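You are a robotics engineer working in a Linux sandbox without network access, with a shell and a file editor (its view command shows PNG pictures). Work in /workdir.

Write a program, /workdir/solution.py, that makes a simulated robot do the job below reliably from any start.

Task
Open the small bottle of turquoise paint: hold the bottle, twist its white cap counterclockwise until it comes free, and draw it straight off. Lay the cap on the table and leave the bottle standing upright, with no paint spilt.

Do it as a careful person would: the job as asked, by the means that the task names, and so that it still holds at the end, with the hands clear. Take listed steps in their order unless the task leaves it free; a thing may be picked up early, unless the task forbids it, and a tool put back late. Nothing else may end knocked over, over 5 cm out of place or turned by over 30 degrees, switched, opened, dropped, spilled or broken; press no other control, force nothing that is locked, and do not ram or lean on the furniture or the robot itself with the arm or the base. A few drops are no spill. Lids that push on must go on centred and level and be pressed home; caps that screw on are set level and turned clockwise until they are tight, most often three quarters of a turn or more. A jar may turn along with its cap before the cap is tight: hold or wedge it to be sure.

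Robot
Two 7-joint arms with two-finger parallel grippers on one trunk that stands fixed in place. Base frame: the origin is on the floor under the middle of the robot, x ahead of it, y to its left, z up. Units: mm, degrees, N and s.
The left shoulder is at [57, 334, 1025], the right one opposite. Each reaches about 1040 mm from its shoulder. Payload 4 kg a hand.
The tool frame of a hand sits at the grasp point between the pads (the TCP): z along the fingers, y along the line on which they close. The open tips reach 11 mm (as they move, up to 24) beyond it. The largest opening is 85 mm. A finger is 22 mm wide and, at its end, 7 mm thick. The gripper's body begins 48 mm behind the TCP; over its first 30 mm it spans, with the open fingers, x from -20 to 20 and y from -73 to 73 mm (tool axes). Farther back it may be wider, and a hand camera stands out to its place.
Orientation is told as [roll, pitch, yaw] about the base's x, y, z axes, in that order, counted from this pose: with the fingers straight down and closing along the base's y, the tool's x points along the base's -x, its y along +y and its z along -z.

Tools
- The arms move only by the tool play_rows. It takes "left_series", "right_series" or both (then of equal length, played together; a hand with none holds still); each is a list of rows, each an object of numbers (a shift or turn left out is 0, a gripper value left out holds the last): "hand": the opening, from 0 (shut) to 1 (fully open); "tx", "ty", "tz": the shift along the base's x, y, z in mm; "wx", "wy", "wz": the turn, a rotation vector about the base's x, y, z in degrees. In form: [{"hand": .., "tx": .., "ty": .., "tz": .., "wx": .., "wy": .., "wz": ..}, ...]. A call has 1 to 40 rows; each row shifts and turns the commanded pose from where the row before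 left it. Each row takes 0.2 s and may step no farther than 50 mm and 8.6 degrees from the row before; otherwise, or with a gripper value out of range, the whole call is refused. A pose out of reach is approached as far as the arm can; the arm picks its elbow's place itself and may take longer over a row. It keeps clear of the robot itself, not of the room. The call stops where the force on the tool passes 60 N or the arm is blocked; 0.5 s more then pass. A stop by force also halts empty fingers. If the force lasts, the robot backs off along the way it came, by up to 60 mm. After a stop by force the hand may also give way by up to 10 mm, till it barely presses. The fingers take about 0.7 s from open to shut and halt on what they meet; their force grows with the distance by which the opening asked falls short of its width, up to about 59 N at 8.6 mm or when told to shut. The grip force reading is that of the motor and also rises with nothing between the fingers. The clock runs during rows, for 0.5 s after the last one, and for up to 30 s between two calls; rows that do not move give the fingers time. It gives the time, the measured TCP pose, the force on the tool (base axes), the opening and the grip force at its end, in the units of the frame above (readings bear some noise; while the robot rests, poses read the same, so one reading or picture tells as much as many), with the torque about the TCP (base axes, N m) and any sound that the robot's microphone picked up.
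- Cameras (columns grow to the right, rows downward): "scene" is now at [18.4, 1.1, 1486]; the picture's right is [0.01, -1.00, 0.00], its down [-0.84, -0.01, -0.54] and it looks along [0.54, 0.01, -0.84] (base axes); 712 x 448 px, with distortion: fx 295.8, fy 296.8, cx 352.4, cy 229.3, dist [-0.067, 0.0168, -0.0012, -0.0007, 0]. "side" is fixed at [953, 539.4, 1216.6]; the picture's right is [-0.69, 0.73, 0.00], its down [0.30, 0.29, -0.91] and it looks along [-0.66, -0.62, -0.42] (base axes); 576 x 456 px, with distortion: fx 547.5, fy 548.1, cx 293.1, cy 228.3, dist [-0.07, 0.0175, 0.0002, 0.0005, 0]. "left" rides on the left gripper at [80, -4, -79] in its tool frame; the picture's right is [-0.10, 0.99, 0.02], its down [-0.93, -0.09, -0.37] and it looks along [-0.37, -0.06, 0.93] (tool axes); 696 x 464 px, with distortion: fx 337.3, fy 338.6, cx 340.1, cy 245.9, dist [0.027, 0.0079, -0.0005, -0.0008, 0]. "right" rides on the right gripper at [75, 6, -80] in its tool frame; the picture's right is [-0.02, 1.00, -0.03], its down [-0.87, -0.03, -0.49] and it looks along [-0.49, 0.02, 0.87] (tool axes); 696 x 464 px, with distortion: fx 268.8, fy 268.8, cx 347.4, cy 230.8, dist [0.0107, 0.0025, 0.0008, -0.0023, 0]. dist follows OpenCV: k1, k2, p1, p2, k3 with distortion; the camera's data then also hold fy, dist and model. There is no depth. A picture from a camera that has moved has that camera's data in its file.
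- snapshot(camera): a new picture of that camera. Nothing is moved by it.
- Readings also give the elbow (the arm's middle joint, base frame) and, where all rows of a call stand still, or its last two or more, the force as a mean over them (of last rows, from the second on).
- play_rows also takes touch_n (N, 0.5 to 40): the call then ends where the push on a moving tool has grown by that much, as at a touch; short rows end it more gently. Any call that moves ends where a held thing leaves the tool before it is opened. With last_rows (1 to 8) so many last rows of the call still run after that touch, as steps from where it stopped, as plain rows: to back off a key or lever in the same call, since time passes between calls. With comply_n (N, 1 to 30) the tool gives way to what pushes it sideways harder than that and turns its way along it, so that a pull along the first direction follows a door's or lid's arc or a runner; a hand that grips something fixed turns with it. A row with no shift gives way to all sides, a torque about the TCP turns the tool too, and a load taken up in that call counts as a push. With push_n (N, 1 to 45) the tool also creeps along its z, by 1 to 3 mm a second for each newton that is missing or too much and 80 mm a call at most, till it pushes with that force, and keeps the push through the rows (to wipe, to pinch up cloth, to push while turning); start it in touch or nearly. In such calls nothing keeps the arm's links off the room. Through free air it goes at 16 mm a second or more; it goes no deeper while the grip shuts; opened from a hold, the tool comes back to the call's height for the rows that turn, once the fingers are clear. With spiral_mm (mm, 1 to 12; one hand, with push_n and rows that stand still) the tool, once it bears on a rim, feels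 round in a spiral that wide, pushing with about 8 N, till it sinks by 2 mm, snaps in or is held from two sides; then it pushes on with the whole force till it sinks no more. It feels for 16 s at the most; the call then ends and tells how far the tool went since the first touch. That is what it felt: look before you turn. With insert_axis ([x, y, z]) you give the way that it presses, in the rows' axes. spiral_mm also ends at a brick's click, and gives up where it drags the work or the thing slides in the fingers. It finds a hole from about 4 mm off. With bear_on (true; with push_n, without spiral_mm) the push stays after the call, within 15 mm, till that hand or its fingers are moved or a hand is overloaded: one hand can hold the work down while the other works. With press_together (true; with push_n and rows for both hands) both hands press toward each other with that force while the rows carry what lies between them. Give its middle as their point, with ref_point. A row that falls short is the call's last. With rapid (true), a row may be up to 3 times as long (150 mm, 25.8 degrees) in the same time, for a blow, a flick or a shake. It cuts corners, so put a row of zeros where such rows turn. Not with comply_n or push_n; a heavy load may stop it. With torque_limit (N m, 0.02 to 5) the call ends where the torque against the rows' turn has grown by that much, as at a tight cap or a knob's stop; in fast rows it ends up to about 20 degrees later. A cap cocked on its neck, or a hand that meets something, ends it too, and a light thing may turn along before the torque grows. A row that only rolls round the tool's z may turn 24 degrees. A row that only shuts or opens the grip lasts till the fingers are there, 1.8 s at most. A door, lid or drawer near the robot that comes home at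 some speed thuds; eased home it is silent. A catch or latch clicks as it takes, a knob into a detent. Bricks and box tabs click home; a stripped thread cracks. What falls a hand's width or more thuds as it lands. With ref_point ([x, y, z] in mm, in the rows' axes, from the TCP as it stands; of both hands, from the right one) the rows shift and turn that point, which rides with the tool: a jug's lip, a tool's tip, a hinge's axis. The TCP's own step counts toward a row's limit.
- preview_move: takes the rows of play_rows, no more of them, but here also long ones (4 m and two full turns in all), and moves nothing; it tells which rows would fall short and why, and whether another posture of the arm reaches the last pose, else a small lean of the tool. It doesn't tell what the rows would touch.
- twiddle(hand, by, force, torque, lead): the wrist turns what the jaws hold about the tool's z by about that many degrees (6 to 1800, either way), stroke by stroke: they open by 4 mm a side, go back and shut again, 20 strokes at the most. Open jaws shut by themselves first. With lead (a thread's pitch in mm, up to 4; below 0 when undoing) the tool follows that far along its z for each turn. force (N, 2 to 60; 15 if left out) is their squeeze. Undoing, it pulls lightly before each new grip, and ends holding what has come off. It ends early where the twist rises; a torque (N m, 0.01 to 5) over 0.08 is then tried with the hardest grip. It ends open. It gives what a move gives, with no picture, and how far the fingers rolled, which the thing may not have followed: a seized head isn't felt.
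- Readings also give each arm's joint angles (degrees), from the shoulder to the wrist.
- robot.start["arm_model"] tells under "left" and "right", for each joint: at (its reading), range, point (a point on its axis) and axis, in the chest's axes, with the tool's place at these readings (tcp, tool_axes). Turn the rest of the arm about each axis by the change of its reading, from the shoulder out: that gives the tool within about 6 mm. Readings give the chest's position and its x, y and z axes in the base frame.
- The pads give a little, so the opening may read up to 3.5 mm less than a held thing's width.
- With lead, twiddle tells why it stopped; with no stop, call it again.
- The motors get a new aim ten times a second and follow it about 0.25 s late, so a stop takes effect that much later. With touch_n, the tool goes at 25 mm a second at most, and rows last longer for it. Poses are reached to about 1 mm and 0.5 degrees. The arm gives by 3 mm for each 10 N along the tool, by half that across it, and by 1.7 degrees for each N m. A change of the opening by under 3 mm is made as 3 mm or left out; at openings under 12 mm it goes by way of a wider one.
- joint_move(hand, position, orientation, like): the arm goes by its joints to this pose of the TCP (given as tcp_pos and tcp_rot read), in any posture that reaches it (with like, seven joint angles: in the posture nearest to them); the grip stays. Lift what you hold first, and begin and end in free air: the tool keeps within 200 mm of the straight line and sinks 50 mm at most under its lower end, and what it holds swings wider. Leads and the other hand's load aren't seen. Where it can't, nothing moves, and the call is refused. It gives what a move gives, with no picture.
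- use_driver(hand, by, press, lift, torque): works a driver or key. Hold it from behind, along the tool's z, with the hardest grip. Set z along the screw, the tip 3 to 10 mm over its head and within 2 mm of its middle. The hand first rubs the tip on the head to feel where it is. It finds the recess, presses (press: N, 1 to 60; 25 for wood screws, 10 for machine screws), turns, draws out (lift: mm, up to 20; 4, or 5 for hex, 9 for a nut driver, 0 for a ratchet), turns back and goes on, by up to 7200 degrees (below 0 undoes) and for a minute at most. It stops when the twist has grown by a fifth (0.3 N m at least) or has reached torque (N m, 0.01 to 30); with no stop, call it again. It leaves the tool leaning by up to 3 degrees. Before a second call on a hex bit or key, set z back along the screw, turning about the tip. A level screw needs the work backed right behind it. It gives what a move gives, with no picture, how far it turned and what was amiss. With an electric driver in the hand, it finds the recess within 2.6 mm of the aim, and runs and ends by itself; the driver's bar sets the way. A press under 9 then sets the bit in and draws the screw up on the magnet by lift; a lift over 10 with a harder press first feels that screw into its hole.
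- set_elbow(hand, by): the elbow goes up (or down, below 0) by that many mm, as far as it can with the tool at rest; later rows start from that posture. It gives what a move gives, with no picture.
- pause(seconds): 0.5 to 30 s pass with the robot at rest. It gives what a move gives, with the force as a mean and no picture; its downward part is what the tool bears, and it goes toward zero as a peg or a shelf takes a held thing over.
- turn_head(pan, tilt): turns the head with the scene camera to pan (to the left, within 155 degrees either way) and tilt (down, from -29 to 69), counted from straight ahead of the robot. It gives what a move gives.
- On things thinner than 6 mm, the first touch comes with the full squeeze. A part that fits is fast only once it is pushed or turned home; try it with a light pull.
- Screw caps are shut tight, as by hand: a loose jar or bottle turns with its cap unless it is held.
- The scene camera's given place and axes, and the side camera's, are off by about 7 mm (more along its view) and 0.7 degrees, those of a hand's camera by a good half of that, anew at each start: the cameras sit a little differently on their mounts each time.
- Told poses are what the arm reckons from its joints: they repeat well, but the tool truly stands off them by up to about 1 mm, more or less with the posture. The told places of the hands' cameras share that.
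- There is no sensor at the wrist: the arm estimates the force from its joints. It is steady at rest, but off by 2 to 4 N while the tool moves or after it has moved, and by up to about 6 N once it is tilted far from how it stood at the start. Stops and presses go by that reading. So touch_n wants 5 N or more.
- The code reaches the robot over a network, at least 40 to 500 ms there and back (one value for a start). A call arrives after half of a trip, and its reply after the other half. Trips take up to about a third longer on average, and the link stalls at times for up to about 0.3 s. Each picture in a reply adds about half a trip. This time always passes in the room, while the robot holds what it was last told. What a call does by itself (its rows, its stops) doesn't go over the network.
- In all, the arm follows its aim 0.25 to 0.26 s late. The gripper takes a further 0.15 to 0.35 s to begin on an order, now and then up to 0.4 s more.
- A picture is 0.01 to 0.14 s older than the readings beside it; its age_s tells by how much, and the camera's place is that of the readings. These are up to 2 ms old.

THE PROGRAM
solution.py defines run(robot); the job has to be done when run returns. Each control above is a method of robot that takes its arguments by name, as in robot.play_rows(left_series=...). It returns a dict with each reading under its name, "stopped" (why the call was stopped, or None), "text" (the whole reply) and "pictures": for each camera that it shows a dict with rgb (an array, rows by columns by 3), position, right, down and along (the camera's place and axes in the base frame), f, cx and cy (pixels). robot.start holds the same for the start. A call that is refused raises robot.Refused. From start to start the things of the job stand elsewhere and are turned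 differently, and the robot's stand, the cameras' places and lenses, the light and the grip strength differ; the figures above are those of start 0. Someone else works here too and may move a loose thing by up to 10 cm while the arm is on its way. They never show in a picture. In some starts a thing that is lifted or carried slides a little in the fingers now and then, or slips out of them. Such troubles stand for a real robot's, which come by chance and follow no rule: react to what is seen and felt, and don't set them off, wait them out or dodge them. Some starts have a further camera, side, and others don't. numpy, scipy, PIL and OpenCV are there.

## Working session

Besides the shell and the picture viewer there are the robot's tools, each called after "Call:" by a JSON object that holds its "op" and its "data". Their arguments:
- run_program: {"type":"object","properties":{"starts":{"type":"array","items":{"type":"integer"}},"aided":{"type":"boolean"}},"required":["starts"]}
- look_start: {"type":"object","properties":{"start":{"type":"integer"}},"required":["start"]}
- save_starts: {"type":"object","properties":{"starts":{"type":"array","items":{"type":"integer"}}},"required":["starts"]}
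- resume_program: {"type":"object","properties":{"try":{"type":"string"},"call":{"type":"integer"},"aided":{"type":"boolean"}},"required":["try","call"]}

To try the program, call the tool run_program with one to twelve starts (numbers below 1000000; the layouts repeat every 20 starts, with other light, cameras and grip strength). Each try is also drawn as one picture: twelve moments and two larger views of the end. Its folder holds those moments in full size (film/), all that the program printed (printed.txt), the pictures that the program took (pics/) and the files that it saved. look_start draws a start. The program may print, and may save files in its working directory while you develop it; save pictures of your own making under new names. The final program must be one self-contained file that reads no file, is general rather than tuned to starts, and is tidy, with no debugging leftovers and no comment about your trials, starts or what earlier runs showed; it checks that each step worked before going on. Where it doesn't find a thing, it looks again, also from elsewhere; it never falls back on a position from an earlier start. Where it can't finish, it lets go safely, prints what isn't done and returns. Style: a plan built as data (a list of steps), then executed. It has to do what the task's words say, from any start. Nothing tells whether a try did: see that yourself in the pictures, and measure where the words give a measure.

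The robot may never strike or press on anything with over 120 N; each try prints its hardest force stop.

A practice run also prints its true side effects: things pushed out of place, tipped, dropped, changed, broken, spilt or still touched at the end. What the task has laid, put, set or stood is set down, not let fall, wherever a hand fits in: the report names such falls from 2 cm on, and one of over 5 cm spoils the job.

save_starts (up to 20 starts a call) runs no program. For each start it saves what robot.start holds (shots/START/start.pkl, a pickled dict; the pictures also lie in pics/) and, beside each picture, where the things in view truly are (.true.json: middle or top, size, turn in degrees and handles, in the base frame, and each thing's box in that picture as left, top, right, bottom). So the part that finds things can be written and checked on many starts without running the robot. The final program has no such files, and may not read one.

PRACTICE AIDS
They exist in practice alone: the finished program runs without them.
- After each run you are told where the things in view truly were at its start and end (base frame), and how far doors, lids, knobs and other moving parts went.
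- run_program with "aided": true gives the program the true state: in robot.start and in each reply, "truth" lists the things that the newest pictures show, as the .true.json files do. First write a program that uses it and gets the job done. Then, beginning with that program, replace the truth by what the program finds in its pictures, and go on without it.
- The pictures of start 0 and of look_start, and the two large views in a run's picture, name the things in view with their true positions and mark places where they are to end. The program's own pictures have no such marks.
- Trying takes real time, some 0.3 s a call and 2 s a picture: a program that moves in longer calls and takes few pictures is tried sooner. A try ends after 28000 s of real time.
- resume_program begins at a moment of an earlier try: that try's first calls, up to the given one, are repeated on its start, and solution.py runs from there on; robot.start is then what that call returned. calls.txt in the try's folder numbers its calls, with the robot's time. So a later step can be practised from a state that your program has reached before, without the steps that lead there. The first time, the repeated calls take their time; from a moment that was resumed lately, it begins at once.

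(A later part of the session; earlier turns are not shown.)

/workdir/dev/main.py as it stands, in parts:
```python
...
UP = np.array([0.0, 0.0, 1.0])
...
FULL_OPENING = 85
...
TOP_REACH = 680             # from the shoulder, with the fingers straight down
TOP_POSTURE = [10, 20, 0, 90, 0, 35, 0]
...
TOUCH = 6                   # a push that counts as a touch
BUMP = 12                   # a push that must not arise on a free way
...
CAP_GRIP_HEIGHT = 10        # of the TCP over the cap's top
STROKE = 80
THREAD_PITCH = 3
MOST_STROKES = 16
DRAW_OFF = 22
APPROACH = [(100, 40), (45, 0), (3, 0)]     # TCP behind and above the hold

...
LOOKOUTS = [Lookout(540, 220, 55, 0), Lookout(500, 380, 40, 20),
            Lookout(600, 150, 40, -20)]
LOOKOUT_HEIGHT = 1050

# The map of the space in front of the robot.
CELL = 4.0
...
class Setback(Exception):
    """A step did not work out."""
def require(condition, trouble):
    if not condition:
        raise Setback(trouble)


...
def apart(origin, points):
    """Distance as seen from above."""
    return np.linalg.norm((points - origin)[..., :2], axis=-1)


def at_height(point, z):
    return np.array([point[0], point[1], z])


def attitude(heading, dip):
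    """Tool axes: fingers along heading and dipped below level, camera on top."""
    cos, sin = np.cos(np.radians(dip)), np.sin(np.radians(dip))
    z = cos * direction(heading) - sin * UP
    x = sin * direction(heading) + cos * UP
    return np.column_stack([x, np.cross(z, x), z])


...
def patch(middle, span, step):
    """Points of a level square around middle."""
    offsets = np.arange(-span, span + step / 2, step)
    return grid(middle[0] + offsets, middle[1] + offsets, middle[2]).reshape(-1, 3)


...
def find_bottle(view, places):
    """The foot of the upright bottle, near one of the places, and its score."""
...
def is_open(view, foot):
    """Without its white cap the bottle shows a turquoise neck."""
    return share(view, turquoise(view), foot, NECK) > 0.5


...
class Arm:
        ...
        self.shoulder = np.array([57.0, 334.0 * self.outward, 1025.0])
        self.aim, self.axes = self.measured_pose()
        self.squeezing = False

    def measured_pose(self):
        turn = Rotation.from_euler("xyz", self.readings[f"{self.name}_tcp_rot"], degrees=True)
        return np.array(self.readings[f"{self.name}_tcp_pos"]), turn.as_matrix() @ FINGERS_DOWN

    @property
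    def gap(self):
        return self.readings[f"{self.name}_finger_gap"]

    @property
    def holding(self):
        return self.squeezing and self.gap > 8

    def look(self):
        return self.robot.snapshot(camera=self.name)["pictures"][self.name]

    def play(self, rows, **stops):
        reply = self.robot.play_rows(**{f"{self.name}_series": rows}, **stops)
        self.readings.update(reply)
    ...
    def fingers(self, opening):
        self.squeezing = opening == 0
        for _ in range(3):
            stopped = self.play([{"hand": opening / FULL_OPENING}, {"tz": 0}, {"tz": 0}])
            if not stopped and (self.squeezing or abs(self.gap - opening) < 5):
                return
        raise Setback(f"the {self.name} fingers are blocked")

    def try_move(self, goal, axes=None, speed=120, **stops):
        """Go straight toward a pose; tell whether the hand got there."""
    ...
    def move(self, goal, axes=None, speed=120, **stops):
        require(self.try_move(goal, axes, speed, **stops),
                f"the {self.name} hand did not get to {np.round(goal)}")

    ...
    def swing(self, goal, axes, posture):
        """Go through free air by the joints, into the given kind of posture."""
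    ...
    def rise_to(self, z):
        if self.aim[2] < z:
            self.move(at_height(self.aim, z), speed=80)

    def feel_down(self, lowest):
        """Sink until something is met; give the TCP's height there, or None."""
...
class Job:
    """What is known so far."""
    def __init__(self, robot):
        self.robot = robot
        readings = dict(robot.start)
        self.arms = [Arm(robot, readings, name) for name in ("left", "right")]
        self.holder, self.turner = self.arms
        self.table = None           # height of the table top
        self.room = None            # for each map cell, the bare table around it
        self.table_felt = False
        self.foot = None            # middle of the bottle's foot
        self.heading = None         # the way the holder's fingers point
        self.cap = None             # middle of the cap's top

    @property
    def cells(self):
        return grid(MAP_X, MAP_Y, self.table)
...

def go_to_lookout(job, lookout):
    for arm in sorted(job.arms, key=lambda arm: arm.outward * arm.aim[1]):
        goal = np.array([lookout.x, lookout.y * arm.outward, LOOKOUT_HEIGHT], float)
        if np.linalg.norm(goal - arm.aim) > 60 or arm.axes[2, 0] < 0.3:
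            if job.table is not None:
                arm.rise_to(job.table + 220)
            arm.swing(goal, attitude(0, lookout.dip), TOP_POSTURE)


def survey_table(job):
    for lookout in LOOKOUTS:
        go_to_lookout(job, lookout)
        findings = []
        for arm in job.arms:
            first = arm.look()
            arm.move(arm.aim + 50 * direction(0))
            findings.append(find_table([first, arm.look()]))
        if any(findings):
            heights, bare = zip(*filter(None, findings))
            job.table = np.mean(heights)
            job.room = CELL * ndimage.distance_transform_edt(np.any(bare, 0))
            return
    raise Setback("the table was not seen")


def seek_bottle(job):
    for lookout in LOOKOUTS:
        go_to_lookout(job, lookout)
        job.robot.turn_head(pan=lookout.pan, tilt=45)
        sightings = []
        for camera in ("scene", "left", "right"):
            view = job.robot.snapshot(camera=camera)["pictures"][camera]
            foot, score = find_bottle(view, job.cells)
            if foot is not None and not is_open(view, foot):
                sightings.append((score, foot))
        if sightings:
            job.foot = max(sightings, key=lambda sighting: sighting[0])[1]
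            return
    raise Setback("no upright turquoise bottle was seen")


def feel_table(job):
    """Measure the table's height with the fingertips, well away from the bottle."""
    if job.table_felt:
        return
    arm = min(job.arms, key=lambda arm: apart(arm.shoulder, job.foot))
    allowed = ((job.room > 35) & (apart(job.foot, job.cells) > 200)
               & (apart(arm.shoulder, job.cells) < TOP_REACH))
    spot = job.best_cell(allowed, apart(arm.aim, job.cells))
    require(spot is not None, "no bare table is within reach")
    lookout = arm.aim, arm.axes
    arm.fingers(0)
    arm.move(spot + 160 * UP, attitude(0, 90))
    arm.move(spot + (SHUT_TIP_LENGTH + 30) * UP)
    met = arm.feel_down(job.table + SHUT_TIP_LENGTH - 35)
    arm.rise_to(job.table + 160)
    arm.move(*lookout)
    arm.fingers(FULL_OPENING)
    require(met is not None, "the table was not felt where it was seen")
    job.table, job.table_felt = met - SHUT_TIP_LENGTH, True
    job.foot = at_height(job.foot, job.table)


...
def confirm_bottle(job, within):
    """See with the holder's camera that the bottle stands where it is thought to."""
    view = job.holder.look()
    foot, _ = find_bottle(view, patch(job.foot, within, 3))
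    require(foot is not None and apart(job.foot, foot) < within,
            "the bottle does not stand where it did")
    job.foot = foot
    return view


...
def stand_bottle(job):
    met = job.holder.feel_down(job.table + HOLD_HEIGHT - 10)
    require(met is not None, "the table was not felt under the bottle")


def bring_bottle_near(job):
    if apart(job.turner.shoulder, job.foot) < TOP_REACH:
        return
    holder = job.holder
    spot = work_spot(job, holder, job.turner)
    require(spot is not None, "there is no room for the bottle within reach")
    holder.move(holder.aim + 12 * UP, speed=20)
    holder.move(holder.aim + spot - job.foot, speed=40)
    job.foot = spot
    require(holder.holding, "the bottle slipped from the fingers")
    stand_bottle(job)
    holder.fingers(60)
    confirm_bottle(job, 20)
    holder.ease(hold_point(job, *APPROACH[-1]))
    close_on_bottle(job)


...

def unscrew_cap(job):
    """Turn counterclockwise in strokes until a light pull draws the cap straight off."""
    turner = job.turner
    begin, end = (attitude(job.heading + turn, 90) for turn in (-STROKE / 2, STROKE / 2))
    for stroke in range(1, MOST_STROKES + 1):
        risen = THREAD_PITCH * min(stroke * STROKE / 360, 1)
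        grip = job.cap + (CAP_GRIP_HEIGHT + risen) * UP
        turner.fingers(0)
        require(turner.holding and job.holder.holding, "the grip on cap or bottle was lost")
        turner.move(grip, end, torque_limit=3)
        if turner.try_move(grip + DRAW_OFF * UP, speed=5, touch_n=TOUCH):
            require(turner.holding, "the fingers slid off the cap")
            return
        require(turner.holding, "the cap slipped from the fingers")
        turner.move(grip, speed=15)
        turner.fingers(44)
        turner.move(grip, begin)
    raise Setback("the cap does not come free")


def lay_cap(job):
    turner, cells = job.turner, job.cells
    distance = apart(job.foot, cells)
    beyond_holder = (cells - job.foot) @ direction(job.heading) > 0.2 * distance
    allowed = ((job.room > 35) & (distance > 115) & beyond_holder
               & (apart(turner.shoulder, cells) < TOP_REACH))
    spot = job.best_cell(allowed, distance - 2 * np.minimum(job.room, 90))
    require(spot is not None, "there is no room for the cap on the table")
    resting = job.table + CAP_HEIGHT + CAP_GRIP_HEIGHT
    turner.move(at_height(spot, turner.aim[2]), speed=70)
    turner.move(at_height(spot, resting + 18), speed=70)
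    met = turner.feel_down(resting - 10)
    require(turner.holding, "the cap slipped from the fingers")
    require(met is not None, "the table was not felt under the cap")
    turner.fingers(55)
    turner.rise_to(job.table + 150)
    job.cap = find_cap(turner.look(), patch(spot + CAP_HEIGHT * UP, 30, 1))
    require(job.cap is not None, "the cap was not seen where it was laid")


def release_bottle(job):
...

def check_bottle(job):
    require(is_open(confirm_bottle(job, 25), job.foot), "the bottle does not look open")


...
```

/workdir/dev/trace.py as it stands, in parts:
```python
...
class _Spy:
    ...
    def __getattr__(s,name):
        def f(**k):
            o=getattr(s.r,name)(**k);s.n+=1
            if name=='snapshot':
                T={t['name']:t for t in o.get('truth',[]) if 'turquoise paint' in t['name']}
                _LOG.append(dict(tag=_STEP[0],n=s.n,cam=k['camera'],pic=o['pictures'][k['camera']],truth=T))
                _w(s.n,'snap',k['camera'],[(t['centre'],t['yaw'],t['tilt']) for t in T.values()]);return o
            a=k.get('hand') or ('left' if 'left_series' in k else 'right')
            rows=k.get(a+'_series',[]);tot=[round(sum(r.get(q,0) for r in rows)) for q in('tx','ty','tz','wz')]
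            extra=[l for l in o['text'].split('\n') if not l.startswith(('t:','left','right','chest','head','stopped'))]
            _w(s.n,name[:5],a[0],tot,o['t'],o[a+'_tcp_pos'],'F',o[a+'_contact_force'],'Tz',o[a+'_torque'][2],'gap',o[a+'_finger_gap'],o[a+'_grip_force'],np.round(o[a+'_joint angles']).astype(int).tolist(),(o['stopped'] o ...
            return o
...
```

```bash
cd /workdir && for s in 21 22 29; do echo $s; grep -B1 "\[0, 0, 22, 0\]" runs/005_start$s/trace.txt | grep -v "^--" | cut -c1-110,135-160; done
```

```text
21
51 play_ l [0, 0, 1, 80] 92.9 [714.5, 262.8, 865.4] F [1.1, -0.6, 0.1] Tz -0.12 gap 30.4 48.8 [13, 58, 22, 48,
52 play_ l [0, 0, 22, 0] 95.1 [715.1, 263.0, 869.6] F [-0.1, 0.6, -3.2] Tz -0.1 gap 30.4 48.9 [13, 58, 22, 48,n row 8 (left hand): the f
57 play_ l [0, 0, 1, 80] 104.5 [714.3, 262.8, 866.0] F [1.6, 0.6, 0.0] Tz -0.12 gap 30.0 49.6 [13, 58, 21, 48,
58 play_ l [0, 0, 22, 0] 106.6 [714.6, 262.9, 870.0] F [1.7, -0.3, -2.3] Tz -0.2 gap 30.0 48.7 [13, 57, 21, 48in row 8 (left hand): the 
63 play_ l [0, 0, 1, 80] 116.4 [714.3, 262.9, 866.3] F [1.0, 2.1, -0.2] Tz -0.07 gap 30.0 48.8 [13, 57, 20, 48
64 play_ l [0, 0, 22, 0] 118.6 [715.0, 263.3, 871.1] F [0.6, -1.1, -4.3] Tz -0.09 gap 30.0 49.1 [13, 57, 20, 4 in row 8 (left hand): the
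69 play_ l [0, 0, 1, 80] 128.2 [713.7, 263.0, 867.4] F [1.1, -0.3, 0.0] Tz -0.19 gap 30.0 48.6 [12, 58, 20, 47
70 play_ l [0, 0, 22, 0] 133.2 [714.1, 263.2, 889.1] F [2.0, 0.5, -2.1] Tz -0.01 gap 30.0 49.2 [12, 57, 20, 45
22
43 play_ r [0, 0, 1, 80] 90.3 [583.7, -21.1, 867.0] F [-1.1, 0.5, 1.0] Tz 0.01 gap 30.4 82.9 [34, 49, 8, 64, -
44 play_ r [0, 0, 22, 0] 92.5 [583.6, -21.2, 870.7] F [-1.0, 0.7, -0.9] Tz 0.13 gap 30.4 82.3 [34, 49, 8, 64, row 7 (right hand): the fo
49 play_ r [0, 0, 1, 80] 103.5 [583.9, -21.8, 867.4] F [-2.0, 1.2, -0.7] Tz 0.04 gap 30.4 82.8 [34, 49, 7, 64,
50 play_ r [0, 0, 22, 0] 105.8 [583.9, -21.7, 870.5] F [-0.8, -0.6, -2.1] Tz -0.05 gap 30.4 82.6 [34, 49, 7, 6in row 8 (right hand): the
55 play_ r [0, 0, 1, 80] 116.2 [583.2, -21.4, 868.2] F [-4.1, 0.5, 0.4] Tz 0.07 gap 30.1 83.0 [34, 49, 7, 64, 
56 play_ r [0, 0, 22, 0] 118.2 [583.7, -21.0, 870.5] F [-3.1, 0.9, -2.0] Tz 0.01 gap 30.1 82.9 [34, 49, 7, 64, row 6 (right hand): the f
61 play_ r [0, 0, 1, 80] 128.7 [584.1, -20.9, 869.3] F [-1.0, 0.4, 0.0] Tz 0.05 gap 30.1 82.7 [33, 49, 6, 64, 
62 play_ r [0, 0, 22, 0] 133.9 [584.7, -20.8, 891.4] F [0.4, 2.0, -0.4] Tz -0.1 gap 30.1 82.6 [33, 48, 6, 62, 
29
51 play_ l [0, 0, 1, 80] 106.9 [661.6, 71.2, 866.2] F [-0.6, 0.5, 0.1] Tz -0.07 gap 30.4 89.2 [31, 57, 22, 49,
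52 play_ l [0, 0, 22, 0] 108.9 [661.8, 71.6, 868.9] F [-0.6, 0.6, -2.9] Tz -0.1 gap 30.4 88.2 [31, 57, 22, 49,n row 6 (left hand): the f
57 play_ l [0, 0, 1, 80] 119.1 [661.3, 70.8, 866.9] F [0.2, 1.6, 0.5] Tz -0.15 gap 30.4 84.4 [31, 57, 21, 49, 
58 play_ l [0, 0, 22, 0] 121.4 [661.4, 71.2, 869.7] F [0.3, 0.8, -1.8] Tz -0.13 gap 30.4 84.0 [31, 57, 21, 49,n row 8 (left hand): the f
63 play_ l [0, 0, 1, 80] 131.9 [661.4, 71.0, 868.7] F [0.3, 2.6, -0.2] Tz -0.03 gap 30.4 88.2 [31, 57, 20, 49,
64 play_ l [0, 0, 22, 0] 134.1 [661.2, 71.0, 871.2] F [0.5, 1.1, -1.9] Tz -0.01 gap 30.4 89.2 [31, 56, 20, 49,n row 7 (left hand): the f
69 play_ l [0, 0, 1, 80] 144.8 [660.8, 71.1, 868.7] F [-0.1, 1.4, -1.7] Tz -0.05 gap 30.4 88.2 [30, 57, 20, 49
70 play_ l [0, 0, 22, 0] 149.9 [661.2, 71.1, 890.9] F [0.1, 1.1, -1.3] Tz -0.05 gap 30.4 88.4 [30, 56, 20, 47,
```

```bash
cd /workdir && python3 - <<'E'
s=open('dev/main.py').read()
def between(a,b,new):
    global s
    i=s.index(a);j=s.index(b,i) if b else len(s);s=s[:i]+new+s[j:]
def rep(a,b):
    global s
    assert s.count(a)==1,(a,s.count(a));s=s.replace(a,b)
rep("DRAW_OFF = 22\n","TRIAL_PULL = 7\nDRAW_OFF = 23\n")
rep('''    @property
    def gap(self):''','''    @property
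    def height(self):
        return self.readings[f"{self.name}_tcp_pos"][2]

    @property
    def gap(self):''')
rep('''        self.cap = None             # middle of the cap's top
''','''        self.cap = None             # middle of the cap's top
        self.capped = True
        self.cap_laid = False
''')
between("def seek_bottle","def feel_table",'''def sight_bottle(job):
    """Look for the standing bottle with the head and both hands; tell if it is seen."""
    sightings = []
    for camera in ("scene", "left", "right"):
        view = job.robot.snapshot(camera=camera)["pictures"][camera]
        sightings.append((*find_bottle(view, job.cells), view))
    foot, _, view = max(sightings, key=lambda sighting: sighting[1])
    if foot is not None:
        job.foot, job.capped = foot, not is_open(view, foot)
    return foot is not None


def seek_bottle(job):
    for lookout in LOOKOUTS:
        go_to_lookout(job, lookout)
        job.robot.turn_head(pan=lookout.pan, tilt=45)
        if sight_bottle(job):
            return
    raise Setback("no upright turquoise bottle was seen")


''')
rep('''    if job.table_felt:
        return
''','')
rep('''    if apart(job.turner.shoulder, job.foot) < TOP_REACH:
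        return
''','')
rep('''    view = job.holder.look()
    foot, _ = find_bottle(view, patch(job.foot, within, 3))''','''    foot, _ = find_bottle(job.holder.look(), patch(job.foot, within, 3))''')
rep('''    job.foot = foot
    return view
''','''    job.foot = foot
''')
between("def unscrew_cap","def lay_cap",'''def draw_cap(job):
    """Pull lightly, straight up; tell whether the cap has come off.

    Only a free cap lets the hands part: one on its thread lifts the holder along.
    """
    turner, seat = job.turner, job.turner.aim
    seated = turner.height - job.holder.height
    for lift, pull in ((TRIAL_PULL, TOUCH), (DRAW_OFF, BUMP)):
        turner.try_move(seat + lift * UP, speed=6, touch_n=pull)
        require(turner.holding, "the cap slipped from the fingers")
        parted = turner.height - job.holder.height - seated
        if parted < 0.7 * lift:
            turner.try_move(turner.aim - parted * UP, speed=6, touch_n=BUMP)
            return False
    return True


def unscrew_cap(job):
    """Turn the cap counterclockwise, stroke by stroke, until it can be drawn off."""
    holder, turner = job.holder, job.turner
    standing = holder.height
    begin, end = (attitude(job.heading + turn, 90) for turn in (-STROKE / 2, STROKE / 2))
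    for stroke in range(1, MOST_STROKES + 1):
        risen = THREAD_PITCH * min(stroke * STROKE / 360, 1)
        grip = job.cap + (CAP_GRIP_HEIGHT + risen) * UP
        turner.fingers(0)
        require(turner.holding and holder.holding, "the grip on cap or bottle was lost")
        turner.move(grip, end, torque_limit=3)
        if draw_cap(job):
            job.capped = False
            return
        turner.fingers(44)
        if holder.height > standing + 1.5:
            stand_bottle(job)
        turner.move(grip, begin)
    raise Setback("the cap does not come free")


''')
rep('''    require(job.cap is not None, "the cap was not seen where it was laid")
''','''    require(job.cap is not None, "the cap was not seen where it was laid")
    job.cap_laid = True
''')
between("def check_bottle",None,'''def pick_up_cap(job):
    raise SystemExit("cap dropped")


def check_result(job):
    require(sight_bottle(job), "the bottle was not seen standing")
    require(not job.capped, "the bottle does not look open")


def let_go(job):
    """Set down whatever is held and take the hands up, clear of everything."""
    if job.table is None:
        return
    for arm in (job.turner, job.holder):
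        try:
            if arm.holding:
                arm.feel_down(job.table + 15)
            arm.fingers(60)
            arm.rise_to(job.table + CLEAR_HEIGHT)
            arm.fingers(FULL_OPENING)
            swing_to_lookout(arm, LOOKOUTS[0])
        except (Setback, job.robot.Refused) as trouble:
            print(f"While letting go: {trouble}")


# ---------------------------------------------------------------------- plan

def always(job):
    return True


def table_unknown(job):
    return not job.table_felt


def still_capped(job):
    return job.capped


def too_far(job):
    return job.capped and apart(job.turner.shoulder, job.foot) > TOP_REACH


def cap_fallen(job):
    return not (job.turner.holding or job.cap_laid)


Step = namedtuple("Step", "name action needed")
PLAN = [
    Step("survey the table", survey_table, table_unknown),
    Step("find the bottle", seek_bottle, always),
    Step("feel the table's height", feel_table, table_unknown),
    Step("choose the hands' parts", share_work, still_capped),
    Step("take hold of the bottle", hold_bottle, still_capped),
    Step("bring the bottle within reach", bring_bottle_near, too_far),
    Step("centre the hand over the cap", centre_over_cap, still_capped),
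    Step("set the fingers around the cap", straddle_cap, still_capped),
    Step("unscrew the cap and draw it off", unscrew_cap, still_capped),
    Step("pick up the fallen cap", pick_up_cap, cap_fallen),
    Step("lay the cap on the table", lay_cap, lambda job: job.turner.holding),
    Step("let go of the bottle", release_bottle, lambda job: job.holder.holding),
    Step("see that the bottle stands open", check_result, always),
]
MOST_ROUNDS = 6


def run(robot):
    """Work through the plan; after a setback let go, and take up what is still needed."""
    job = Job(robot)
    for _ in range(MOST_ROUNDS):
        for index, step in enumerate(PLAN):
            try:
                if step.needed(job):
                    step.action(job)
            except (Setback, robot.Refused) as trouble:
                print(f"Could not {step.name}: {trouble}")
                let_go(job)
                break
        else:
            print("Done: the bottle stands open and its cap lies on the table.")
            return
    print("Not done: " + "; ".join(step.name for step in PLAN[index:]))
''')
between("def go_to_lookout","def survey_table",'''def swing_to_lookout(arm, lookout):
    goal = np.array([lookout.x, lookout.y * arm.outward, LOOKOUT_HEIGHT], float)
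    axes = attitude(0, lookout.dip)
    if np.linalg.norm(goal - arm.aim) > 60 or not np.allclose(axes, arm.axes, atol=0.1):
        arm.swing(goal, axes, TOP_POSTURE)


def go_to_lookout(job, lookout):
    for arm in sorted(job.arms, key=lambda arm: arm.outward * arm.aim[1]):
        swing_to_lookout(arm, lookout)


''')
rep("LOOKOUT_HEIGHT = 1050\n","LOOKOUT_HEIGHT = 1050\nCLEAR_HEIGHT = 205          # over the table, where a hand may swing freely\n")
rep("self.move(at_height(self.aim, z), speed=80)","self.try_move(at_height(self.aim, z), speed=80)\n            require(self.height > z - 25, f\"the {self.name} hand cannot rise\")")
open('dev/main.py','w').write(s)
t=open('dev/trace.py').read()
t=t.replace("'F',o[a+'_contact_force']","'oz',o[('right' if a=='left' else 'left')+'_tcp_pos'][2],'F',o[a+'_contact_force']").replace("[:170],*extra","[:170].replace('the force on the tool changed by as much as was asked','TOUCH'),*extra")
open('dev/trace.py','w').write(t)
E
cat dev/main.py dev/trace.py > solution.py; python3 -m py_compile solution.py
```

```text
(no output)
```

Call:
{"op": "run_program", "data": {"starts": [25,20,23,24,26,27,28,40,41,42]}}

```text
start 25: the program ran to its end; ended at 199 s after 86 calls; force stops 0; side effects: none; picture: runs/007_start25/film.png
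truly, at the start (base frame, mm): turquoise paint bottle middle [834.0, 121.0, 804.0], turned -124.0 degrees; turquoise paint bottle cap middle [834.0, 121.0, 848.0], turned -124.0 degrees; cream rosette middle [889.0, -41.0, 759.0], turned -74.0 degrees
truly, at the end (base frame, mm): turquoise paint bottle middle [690.0, 154.0, 804.0], turned -129.0 degrees; turquoise paint bottle cap middle [716.0, 266.0, 764.0], turned -169.0 degrees; small blue brush middle [928.0, 156.0, 760.0], turned 110.0 degrees; black timer case middle [994.0, 277.0, 800.0], turned -126.0 degrees; white mixing cup middle [916.0, 452.0, 773.0], turned -86.0 degrees; cream rosette middle [889.0, -41.0, 759.0], turned -74.0 degrees; turntable plate middle [928.0, 583.0, 799.0], turned to 0.0 degrees (shut 0.0, open 360.0); upturned cap of gold paint middle [1046.0, 432.0, 766.0], turned -55.0 degrees; turntable stand middle [928.0, 583.0, 773.0], turned -30.0 degrees; winged plaque middle [1135.0, 229.0, 764.0], turned -28.0 degrees
truly, parts that move: turntable plate turns from 0 (shut) to 360 (open) degrees: 0 at the start, 0 to 0 on the way, 0 at the end
Done: the bottle stands open and its cap lies on the table.

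start 20: the program ran to its end; ended at 154 s after 79 calls; force stops 0; side effects: none; picture: runs/007_start20/film.png
truly, at the start (base frame, mm): turquoise paint bottle middle [668.0, 99.0, 812.0], turned 176.0 degrees; turquoise paint bottle cap middle [668.0, 99.0, 856.0], turned 176.0 degrees
truly, at the end (base frame, mm): turquoise paint bottle middle [667.0, 101.0, 812.0], turned 178.0 degrees; turquoise paint bottle cap middle [708.0, 207.0, 772.0], turned 139.0 degrees; white mixing cup middle [900.0, 367.0, 781.0], turned -91.0 degrees; cream rosette middle [873.0, -37.0, 767.0], turned -107.0 degrees; black timer case middle [985.0, 219.0, 810.0], turned -126.0 degrees; small blue brush middle [1006.0, 91.0, 768.0], turned 127.0 degrees; turntable plate middle [905.0, 535.0, 807.0], turned to 0.0 degrees (shut 0.0, open 360.0); turntable stand middle [905.0, 535.0, 782.0], turned -59.0 degrees; gold paint bottle cap middle [1054.0, 427.0, 857.0], turned -100.0 degrees; gold paint bottle middle [1054.0, 427.0, 813.0], turned -100.0 degrees; empty uncapped paint bottle middle [1112.0, 372.0, 813.0], turned -66.0 degrees
truly, parts that move: turntable plate turns from 0 (shut) to 360 (open) degrees: 0 at the start, 0 to 0 on the way, 0 at the end
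Done: the bottle stands open and its cap lies on the table.

start 23: the program ran to its end; ended at 156 s after 78 calls; force stops 0; side effects: none; picture: runs/007_start23/film.png
truly, at the start (base frame, mm): turquoise paint bottle middle [681.0, 81.0, 810.0], turned 53.0 degrees; turquoise paint bottle cap middle [681.0, 81.0, 854.0], turned 53.0 degrees; white mixing cup middle [917.0, 381.0, 779.0], turned -133.0 degrees
truly, at the end (base frame, mm): turquoise paint bottle middle [678.0, 87.0, 810.0], turned 57.0 degrees; turquoise paint bottle cap middle [720.0, 199.0, 770.0], turned 16.0 degrees; white mixing cup middle [917.0, 381.0, 779.0], turned -133.0 degrees; black timer case middle [1001.0, 202.0, 811.0], turned -129.0 degrees; small blue brush middle [922.0, 19.0, 767.0], turned 36.0 degrees; upturned cap of gold paint middle [993.0, 350.0, 772.0], turned -59.0 degrees; cream rosette middle [941.0, -52.0, 766.0], turned -97.0 degrees; turntable plate middle [953.0, 497.0, 805.0], turned to 0.0 degrees (shut 0.0, open 360.0); turntable stand middle [953.0, 497.0, 780.0], turned -136.0 degrees; gold paint bottle cap middle [1063.0, 450.0, 855.0], turned -70.0 degrees; winged plaque middle [1129.0, 125.0, 770.0], turned -49.0 degrees; gold paint bottle middle [1063.0, 450.0, 811.0], turned -70.0 degrees
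truly, parts that move: turntable plate turns from 0 (shut) to 360 (open) degrees: 0 at the start, 0 to 0 on the way, 0 at the end
Done: the bottle stands open and its cap lies on the table.

start 24: the program ran to its end; ended at 178 s after 85 calls; force stops 0; side effects: none; picture: runs/007_start24/film.png
truly, at the start (base frame, mm): turquoise paint bottle middle [781.0, 88.0, 803.0], turned 23.0 degrees; turquoise paint bottle cap middle [781.0, 88.0, 847.0], turned 23.0 degrees; cream rosette middle [846.0, -125.0, 758.0], turned -65.0 degrees
truly, at the end (base frame, mm): turquoise paint bottle middle [682.0, 128.0, 803.0], turned 25.0 degrees; turquoise paint bottle cap middle [691.0, 246.0, 763.0], turned -15.0 degrees; small blue brush middle [900.0, -8.0, 759.0], turned 114.0 degrees; cream rosette middle [846.0, -125.0, 758.0], turned -65.0 degrees; black timer case middle [994.0, 184.0, 798.0], turned -132.0 degrees; upturned cap of gold paint middle [991.0, 298.0, 765.0], turned -42.0 degrees; white mixing cup middle [992.0, 372.0, 772.0], turned -113.0 degrees; turntable plate middle [979.0, 491.0, 798.0], turned to 0.0 degrees (shut 0.0, open 360.0); turntable stand middle [979.0, 491.0, 772.0], turned -57.0 degrees
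truly, parts that move: turntable plate turns from 0 (shut) to 360 (open) degrees: 0 at the start, 0 to 0 on the way, 0 at the end
Done: the bottle stands open and its cap lies on the table.

start 26: the program ran to its end; ended at 152 s after 78 calls; force stops 0; side effects: none; picture: runs/007_start26/film.png
truly, at the start (base frame, mm): turquoise paint bottle middle [679.0, 169.0, 804.0], turned 3.0 degrees; turquoise paint bottle cap middle [679.0, 169.0, 848.0], turned 3.0 degrees
truly, at the end (base frame, mm): turquoise paint bottle middle [683.0, 169.0, 804.0], turned 5.0 degrees; turquoise paint bottle cap middle [725.0, 267.0, 764.0], turned -36.0 degrees; white mixing cup middle [974.0, 306.0, 773.0], turned -119.0 degrees; black timer case middle [1020.0, 124.0, 805.0], turned -131.0 degrees; small blue brush middle [938.0, -42.0, 761.0], turned 24.0 degrees; turntable plate middle [1030.0, 444.0, 799.0], turned to 0.0 degrees (shut 0.0, open 360.0); upturned cap of gold paint middle [1068.0, 263.0, 766.0], turned -84.0 degrees; turntable stand middle [1030.0, 444.0, 774.0], turned -133.0 degrees; gold paint bottle cap middle [1099.0, 320.0, 849.0], turned -25.0 degrees; gold paint bottle middle [1099.0, 320.0, 805.0], turned -25.0 degrees; cream rosette middle [917.0, -183.0, 760.0], turned -86.0 degrees
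truly, parts that move: turntable plate turns from 0 (shut) to 360 (open) degrees: 0 at the start, 0 to 0 on the way, 0 at the end
Done: the bottle stands open and its cap lies on the table.

start 27: the program ran to its end; ended at 147 s after 79 calls; force stops 0; side effects: none; picture: runs/007_start27/film.png
truly, at the start (base frame, mm): turquoise paint bottle middle [677.0, 86.0, 803.0], turned 97.0 degrees; turquoise paint bottle cap middle [677.0, 86.0, 847.0], turned 97.0 degrees
truly, at the end (base frame, mm): turquoise paint bottle middle [681.0, 86.0, 803.0], turned 95.0 degrees; turquoise paint bottle cap middle [716.0, 189.0, 762.0], turned 55.0 degrees; black timer case middle [962.0, 248.0, 801.0], turned -128.0 degrees; cream rosette middle [886.0, -65.0, 758.0], turned -122.0 degrees; small blue brush middle [947.0, 47.0, 759.0], turned 18.0 degrees; white mixing cup middle [938.0, 381.0, 771.0], turned -132.0 degrees; upturned cap of gold paint middle [1013.0, 323.0, 764.0], turned -137.0 degrees; winged plaque middle [1107.0, 188.0, 763.0], turned -30.0 degrees; glue gun cord middle [895.0, -309.0, 763.0]; square-cornered wood block middle [1033.0, -70.0, 761.0], turned -1.0 degrees; gold paint bottle cap middle [1032.0, 484.0, 847.0], turned -41.0 degrees; gold paint bottle middle [1032.0, 484.0, 803.0], turned -41.0 degrees
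Done: the bottle stands open and its cap lies on the table.

start 28: the program ran to its end; ended at 177 s after 87 calls; force stops 0; side effects: none; picture: runs/007_start28/film.png
truly, at the start (base frame, mm): turquoise paint bottle middle [759.0, 162.0, 813.0], turned 141.0 degrees; turquoise paint bottle cap middle [759.0, 162.0, 857.0], turned 141.0 degrees
truly, at the end (base frame, mm): turquoise paint bottle middle [698.0, 178.0, 813.0], turned 143.0 degrees; turquoise paint bottle cap middle [688.0, 288.0, 772.0], turned 103.0 degrees; black timer case middle [958.0, 257.0, 810.0], turned -125.0 degrees; small blue brush middle [890.0, 39.0, 769.0], turned 45.0 degrees; white mixing cup middle [919.0, 475.0, 782.0], turned -111.0 degrees; cream rosette middle [944.0, 7.0, 768.0], turned -106.0 degrees; upturned cap of gold paint middle [1035.0, 380.0, 775.0], turned -71.0 degrees; turntable plate middle [906.0, 621.0, 808.0], turned to 0.0 degrees (shut 0.0, open 360.0); turntable stand middle [906.0, 621.0, 782.0], turned -104.0 degrees
truly, parts that move: turntable plate turns from 0 (shut) to 360 (open) degrees: 0 at the start, 0 to 0 on the way, 0 at the end
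Done: the bottle stands open and its cap lies on the table.

start 40: the program ran to its end; ended at 150 s after 78 calls; force stops 0; side effects: none; picture: runs/007_start40/film.png
truly, at the start (base frame, mm): turquoise paint bottle middle [668.0, 99.0, 812.0], turned 176.0 degrees; turquoise paint bottle cap middle [668.0, 99.0, 856.0], turned 176.0 degrees; cream rosette middle [873.0, -37.0, 767.0], turned -107.0 degrees
truly, at the end (base frame, mm): turquoise paint bottle middle [667.0, 102.0, 812.0], turned 180.0 degrees; turquoise paint bottle cap middle [688.0, 216.0, 772.0], turned 139.0 degrees; cream rosette middle [873.0, -37.0, 767.0], turned -107.0 degrees; white mixing cup middle [900.0, 367.0, 781.0], turned -91.0 degrees; black timer case middle [985.0, 219.0, 810.0], turned -126.0 degrees; small blue brush middle [1006.0, 91.0, 768.0], turned 127.0 degrees; turntable plate middle [905.0, 535.0, 807.0], turned to 0.0 degrees (shut 0.0, open 360.0); turntable stand middle [905.0, 535.0, 782.0], turned -59.0 degrees; gold paint bottle cap middle [1054.0, 427.0, 857.0], turned -100.0 degrees; gold paint bottle middle [1054.0, 427.0, 813.0], turned -100.0 degrees
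truly, parts that move: turntable plate turns from 0 (shut) to 360 (open) degrees: 0 at the start, 0 to 0 on the way, 0 at the end
Done: the bottle stands open and its cap lies on the table.

start 41: the program ran to its end; ended at 162 s after 86 calls; force stops 0; side effects: none; picture: runs/007_start41/film.png
truly, at the start (base frame, mm): turquoise paint bottle middle [801.0, 246.0, 803.0], turned 122.0 degrees; turquoise paint bottle cap middle [801.0, 246.0, 847.0], turned 122.0 degrees
truly, at the end (base frame, mm): turquoise paint bottle middle [718.0, 261.0, 803.0], turned 119.0 degrees; turquoise paint bottle cap middle [688.0, 368.0, 762.0], turned 79.0 degrees; small blue brush middle [897.0, 154.0, 759.0], turned 102.0 degrees; cream rosette middle [854.0, 24.0, 758.0], turned -37.0 degrees; black timer case middle [953.0, 294.0, 802.0], turned -126.0 degrees; white mixing cup middle [970.0, 506.0, 771.0], turned -84.0 degrees; turntable plate middle [897.0, 642.0, 797.0], turned to -0.0 degrees (shut 0.0, open 360.0); upturned cap of gold paint middle [1025.0, 394.0, 764.0], turned -94.0 degrees; turntable stand middle [897.0, 642.0, 772.0], turned -141.0 degrees; gold paint bottle cap middle [1046.0, 456.0, 847.0], turned -68.0 degrees; gold paint bottle middle [1046.0, 456.0, 803.0], turned -68.0 degrees
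truly, parts that move: turntable plate turns from 0 (shut) to 360 (open) degrees: -0 at the start, -0 to -0 on the way, -0 at the end
Done: the bottle stands open and its cap lies on the table.

start 42: the program ran to its end; ended at 167 s after 79 calls; force stops 0; side effects: none; picture: runs/007_start42/film.png
truly, at the start (base frame, mm): turquoise paint bottle middle [587.0, -18.0, 805.0], turned 47.0 degrees; turquoise paint bottle cap middle [587.0, -18.0, 849.0], turned 47.0 degrees
truly, at the end (base frame, mm): turquoise paint bottle middle [590.0, -18.0, 805.0], turned 50.0 degrees; turquoise paint bottle cap middle [692.0, -92.0, 764.0], turned 9.0 degrees; cream rosette middle [900.0, -119.0, 760.0], turned -49.0 degrees; small blue brush middle [953.0, 15.0, 761.0], turned 49.0 degrees; square-cornered wood block middle [1016.0, -135.0, 763.0], turned 0.0 degrees; glue gun cord middle [902.0, -364.0, 765.0]; black timer case middle [941.0, 182.0, 799.0], turned -127.0 degrees; powdered wood tag middle [1001.0, -261.0, 759.0], turned -84.0 degrees
Done: the bottle stands open and its cap lies on the table.
```

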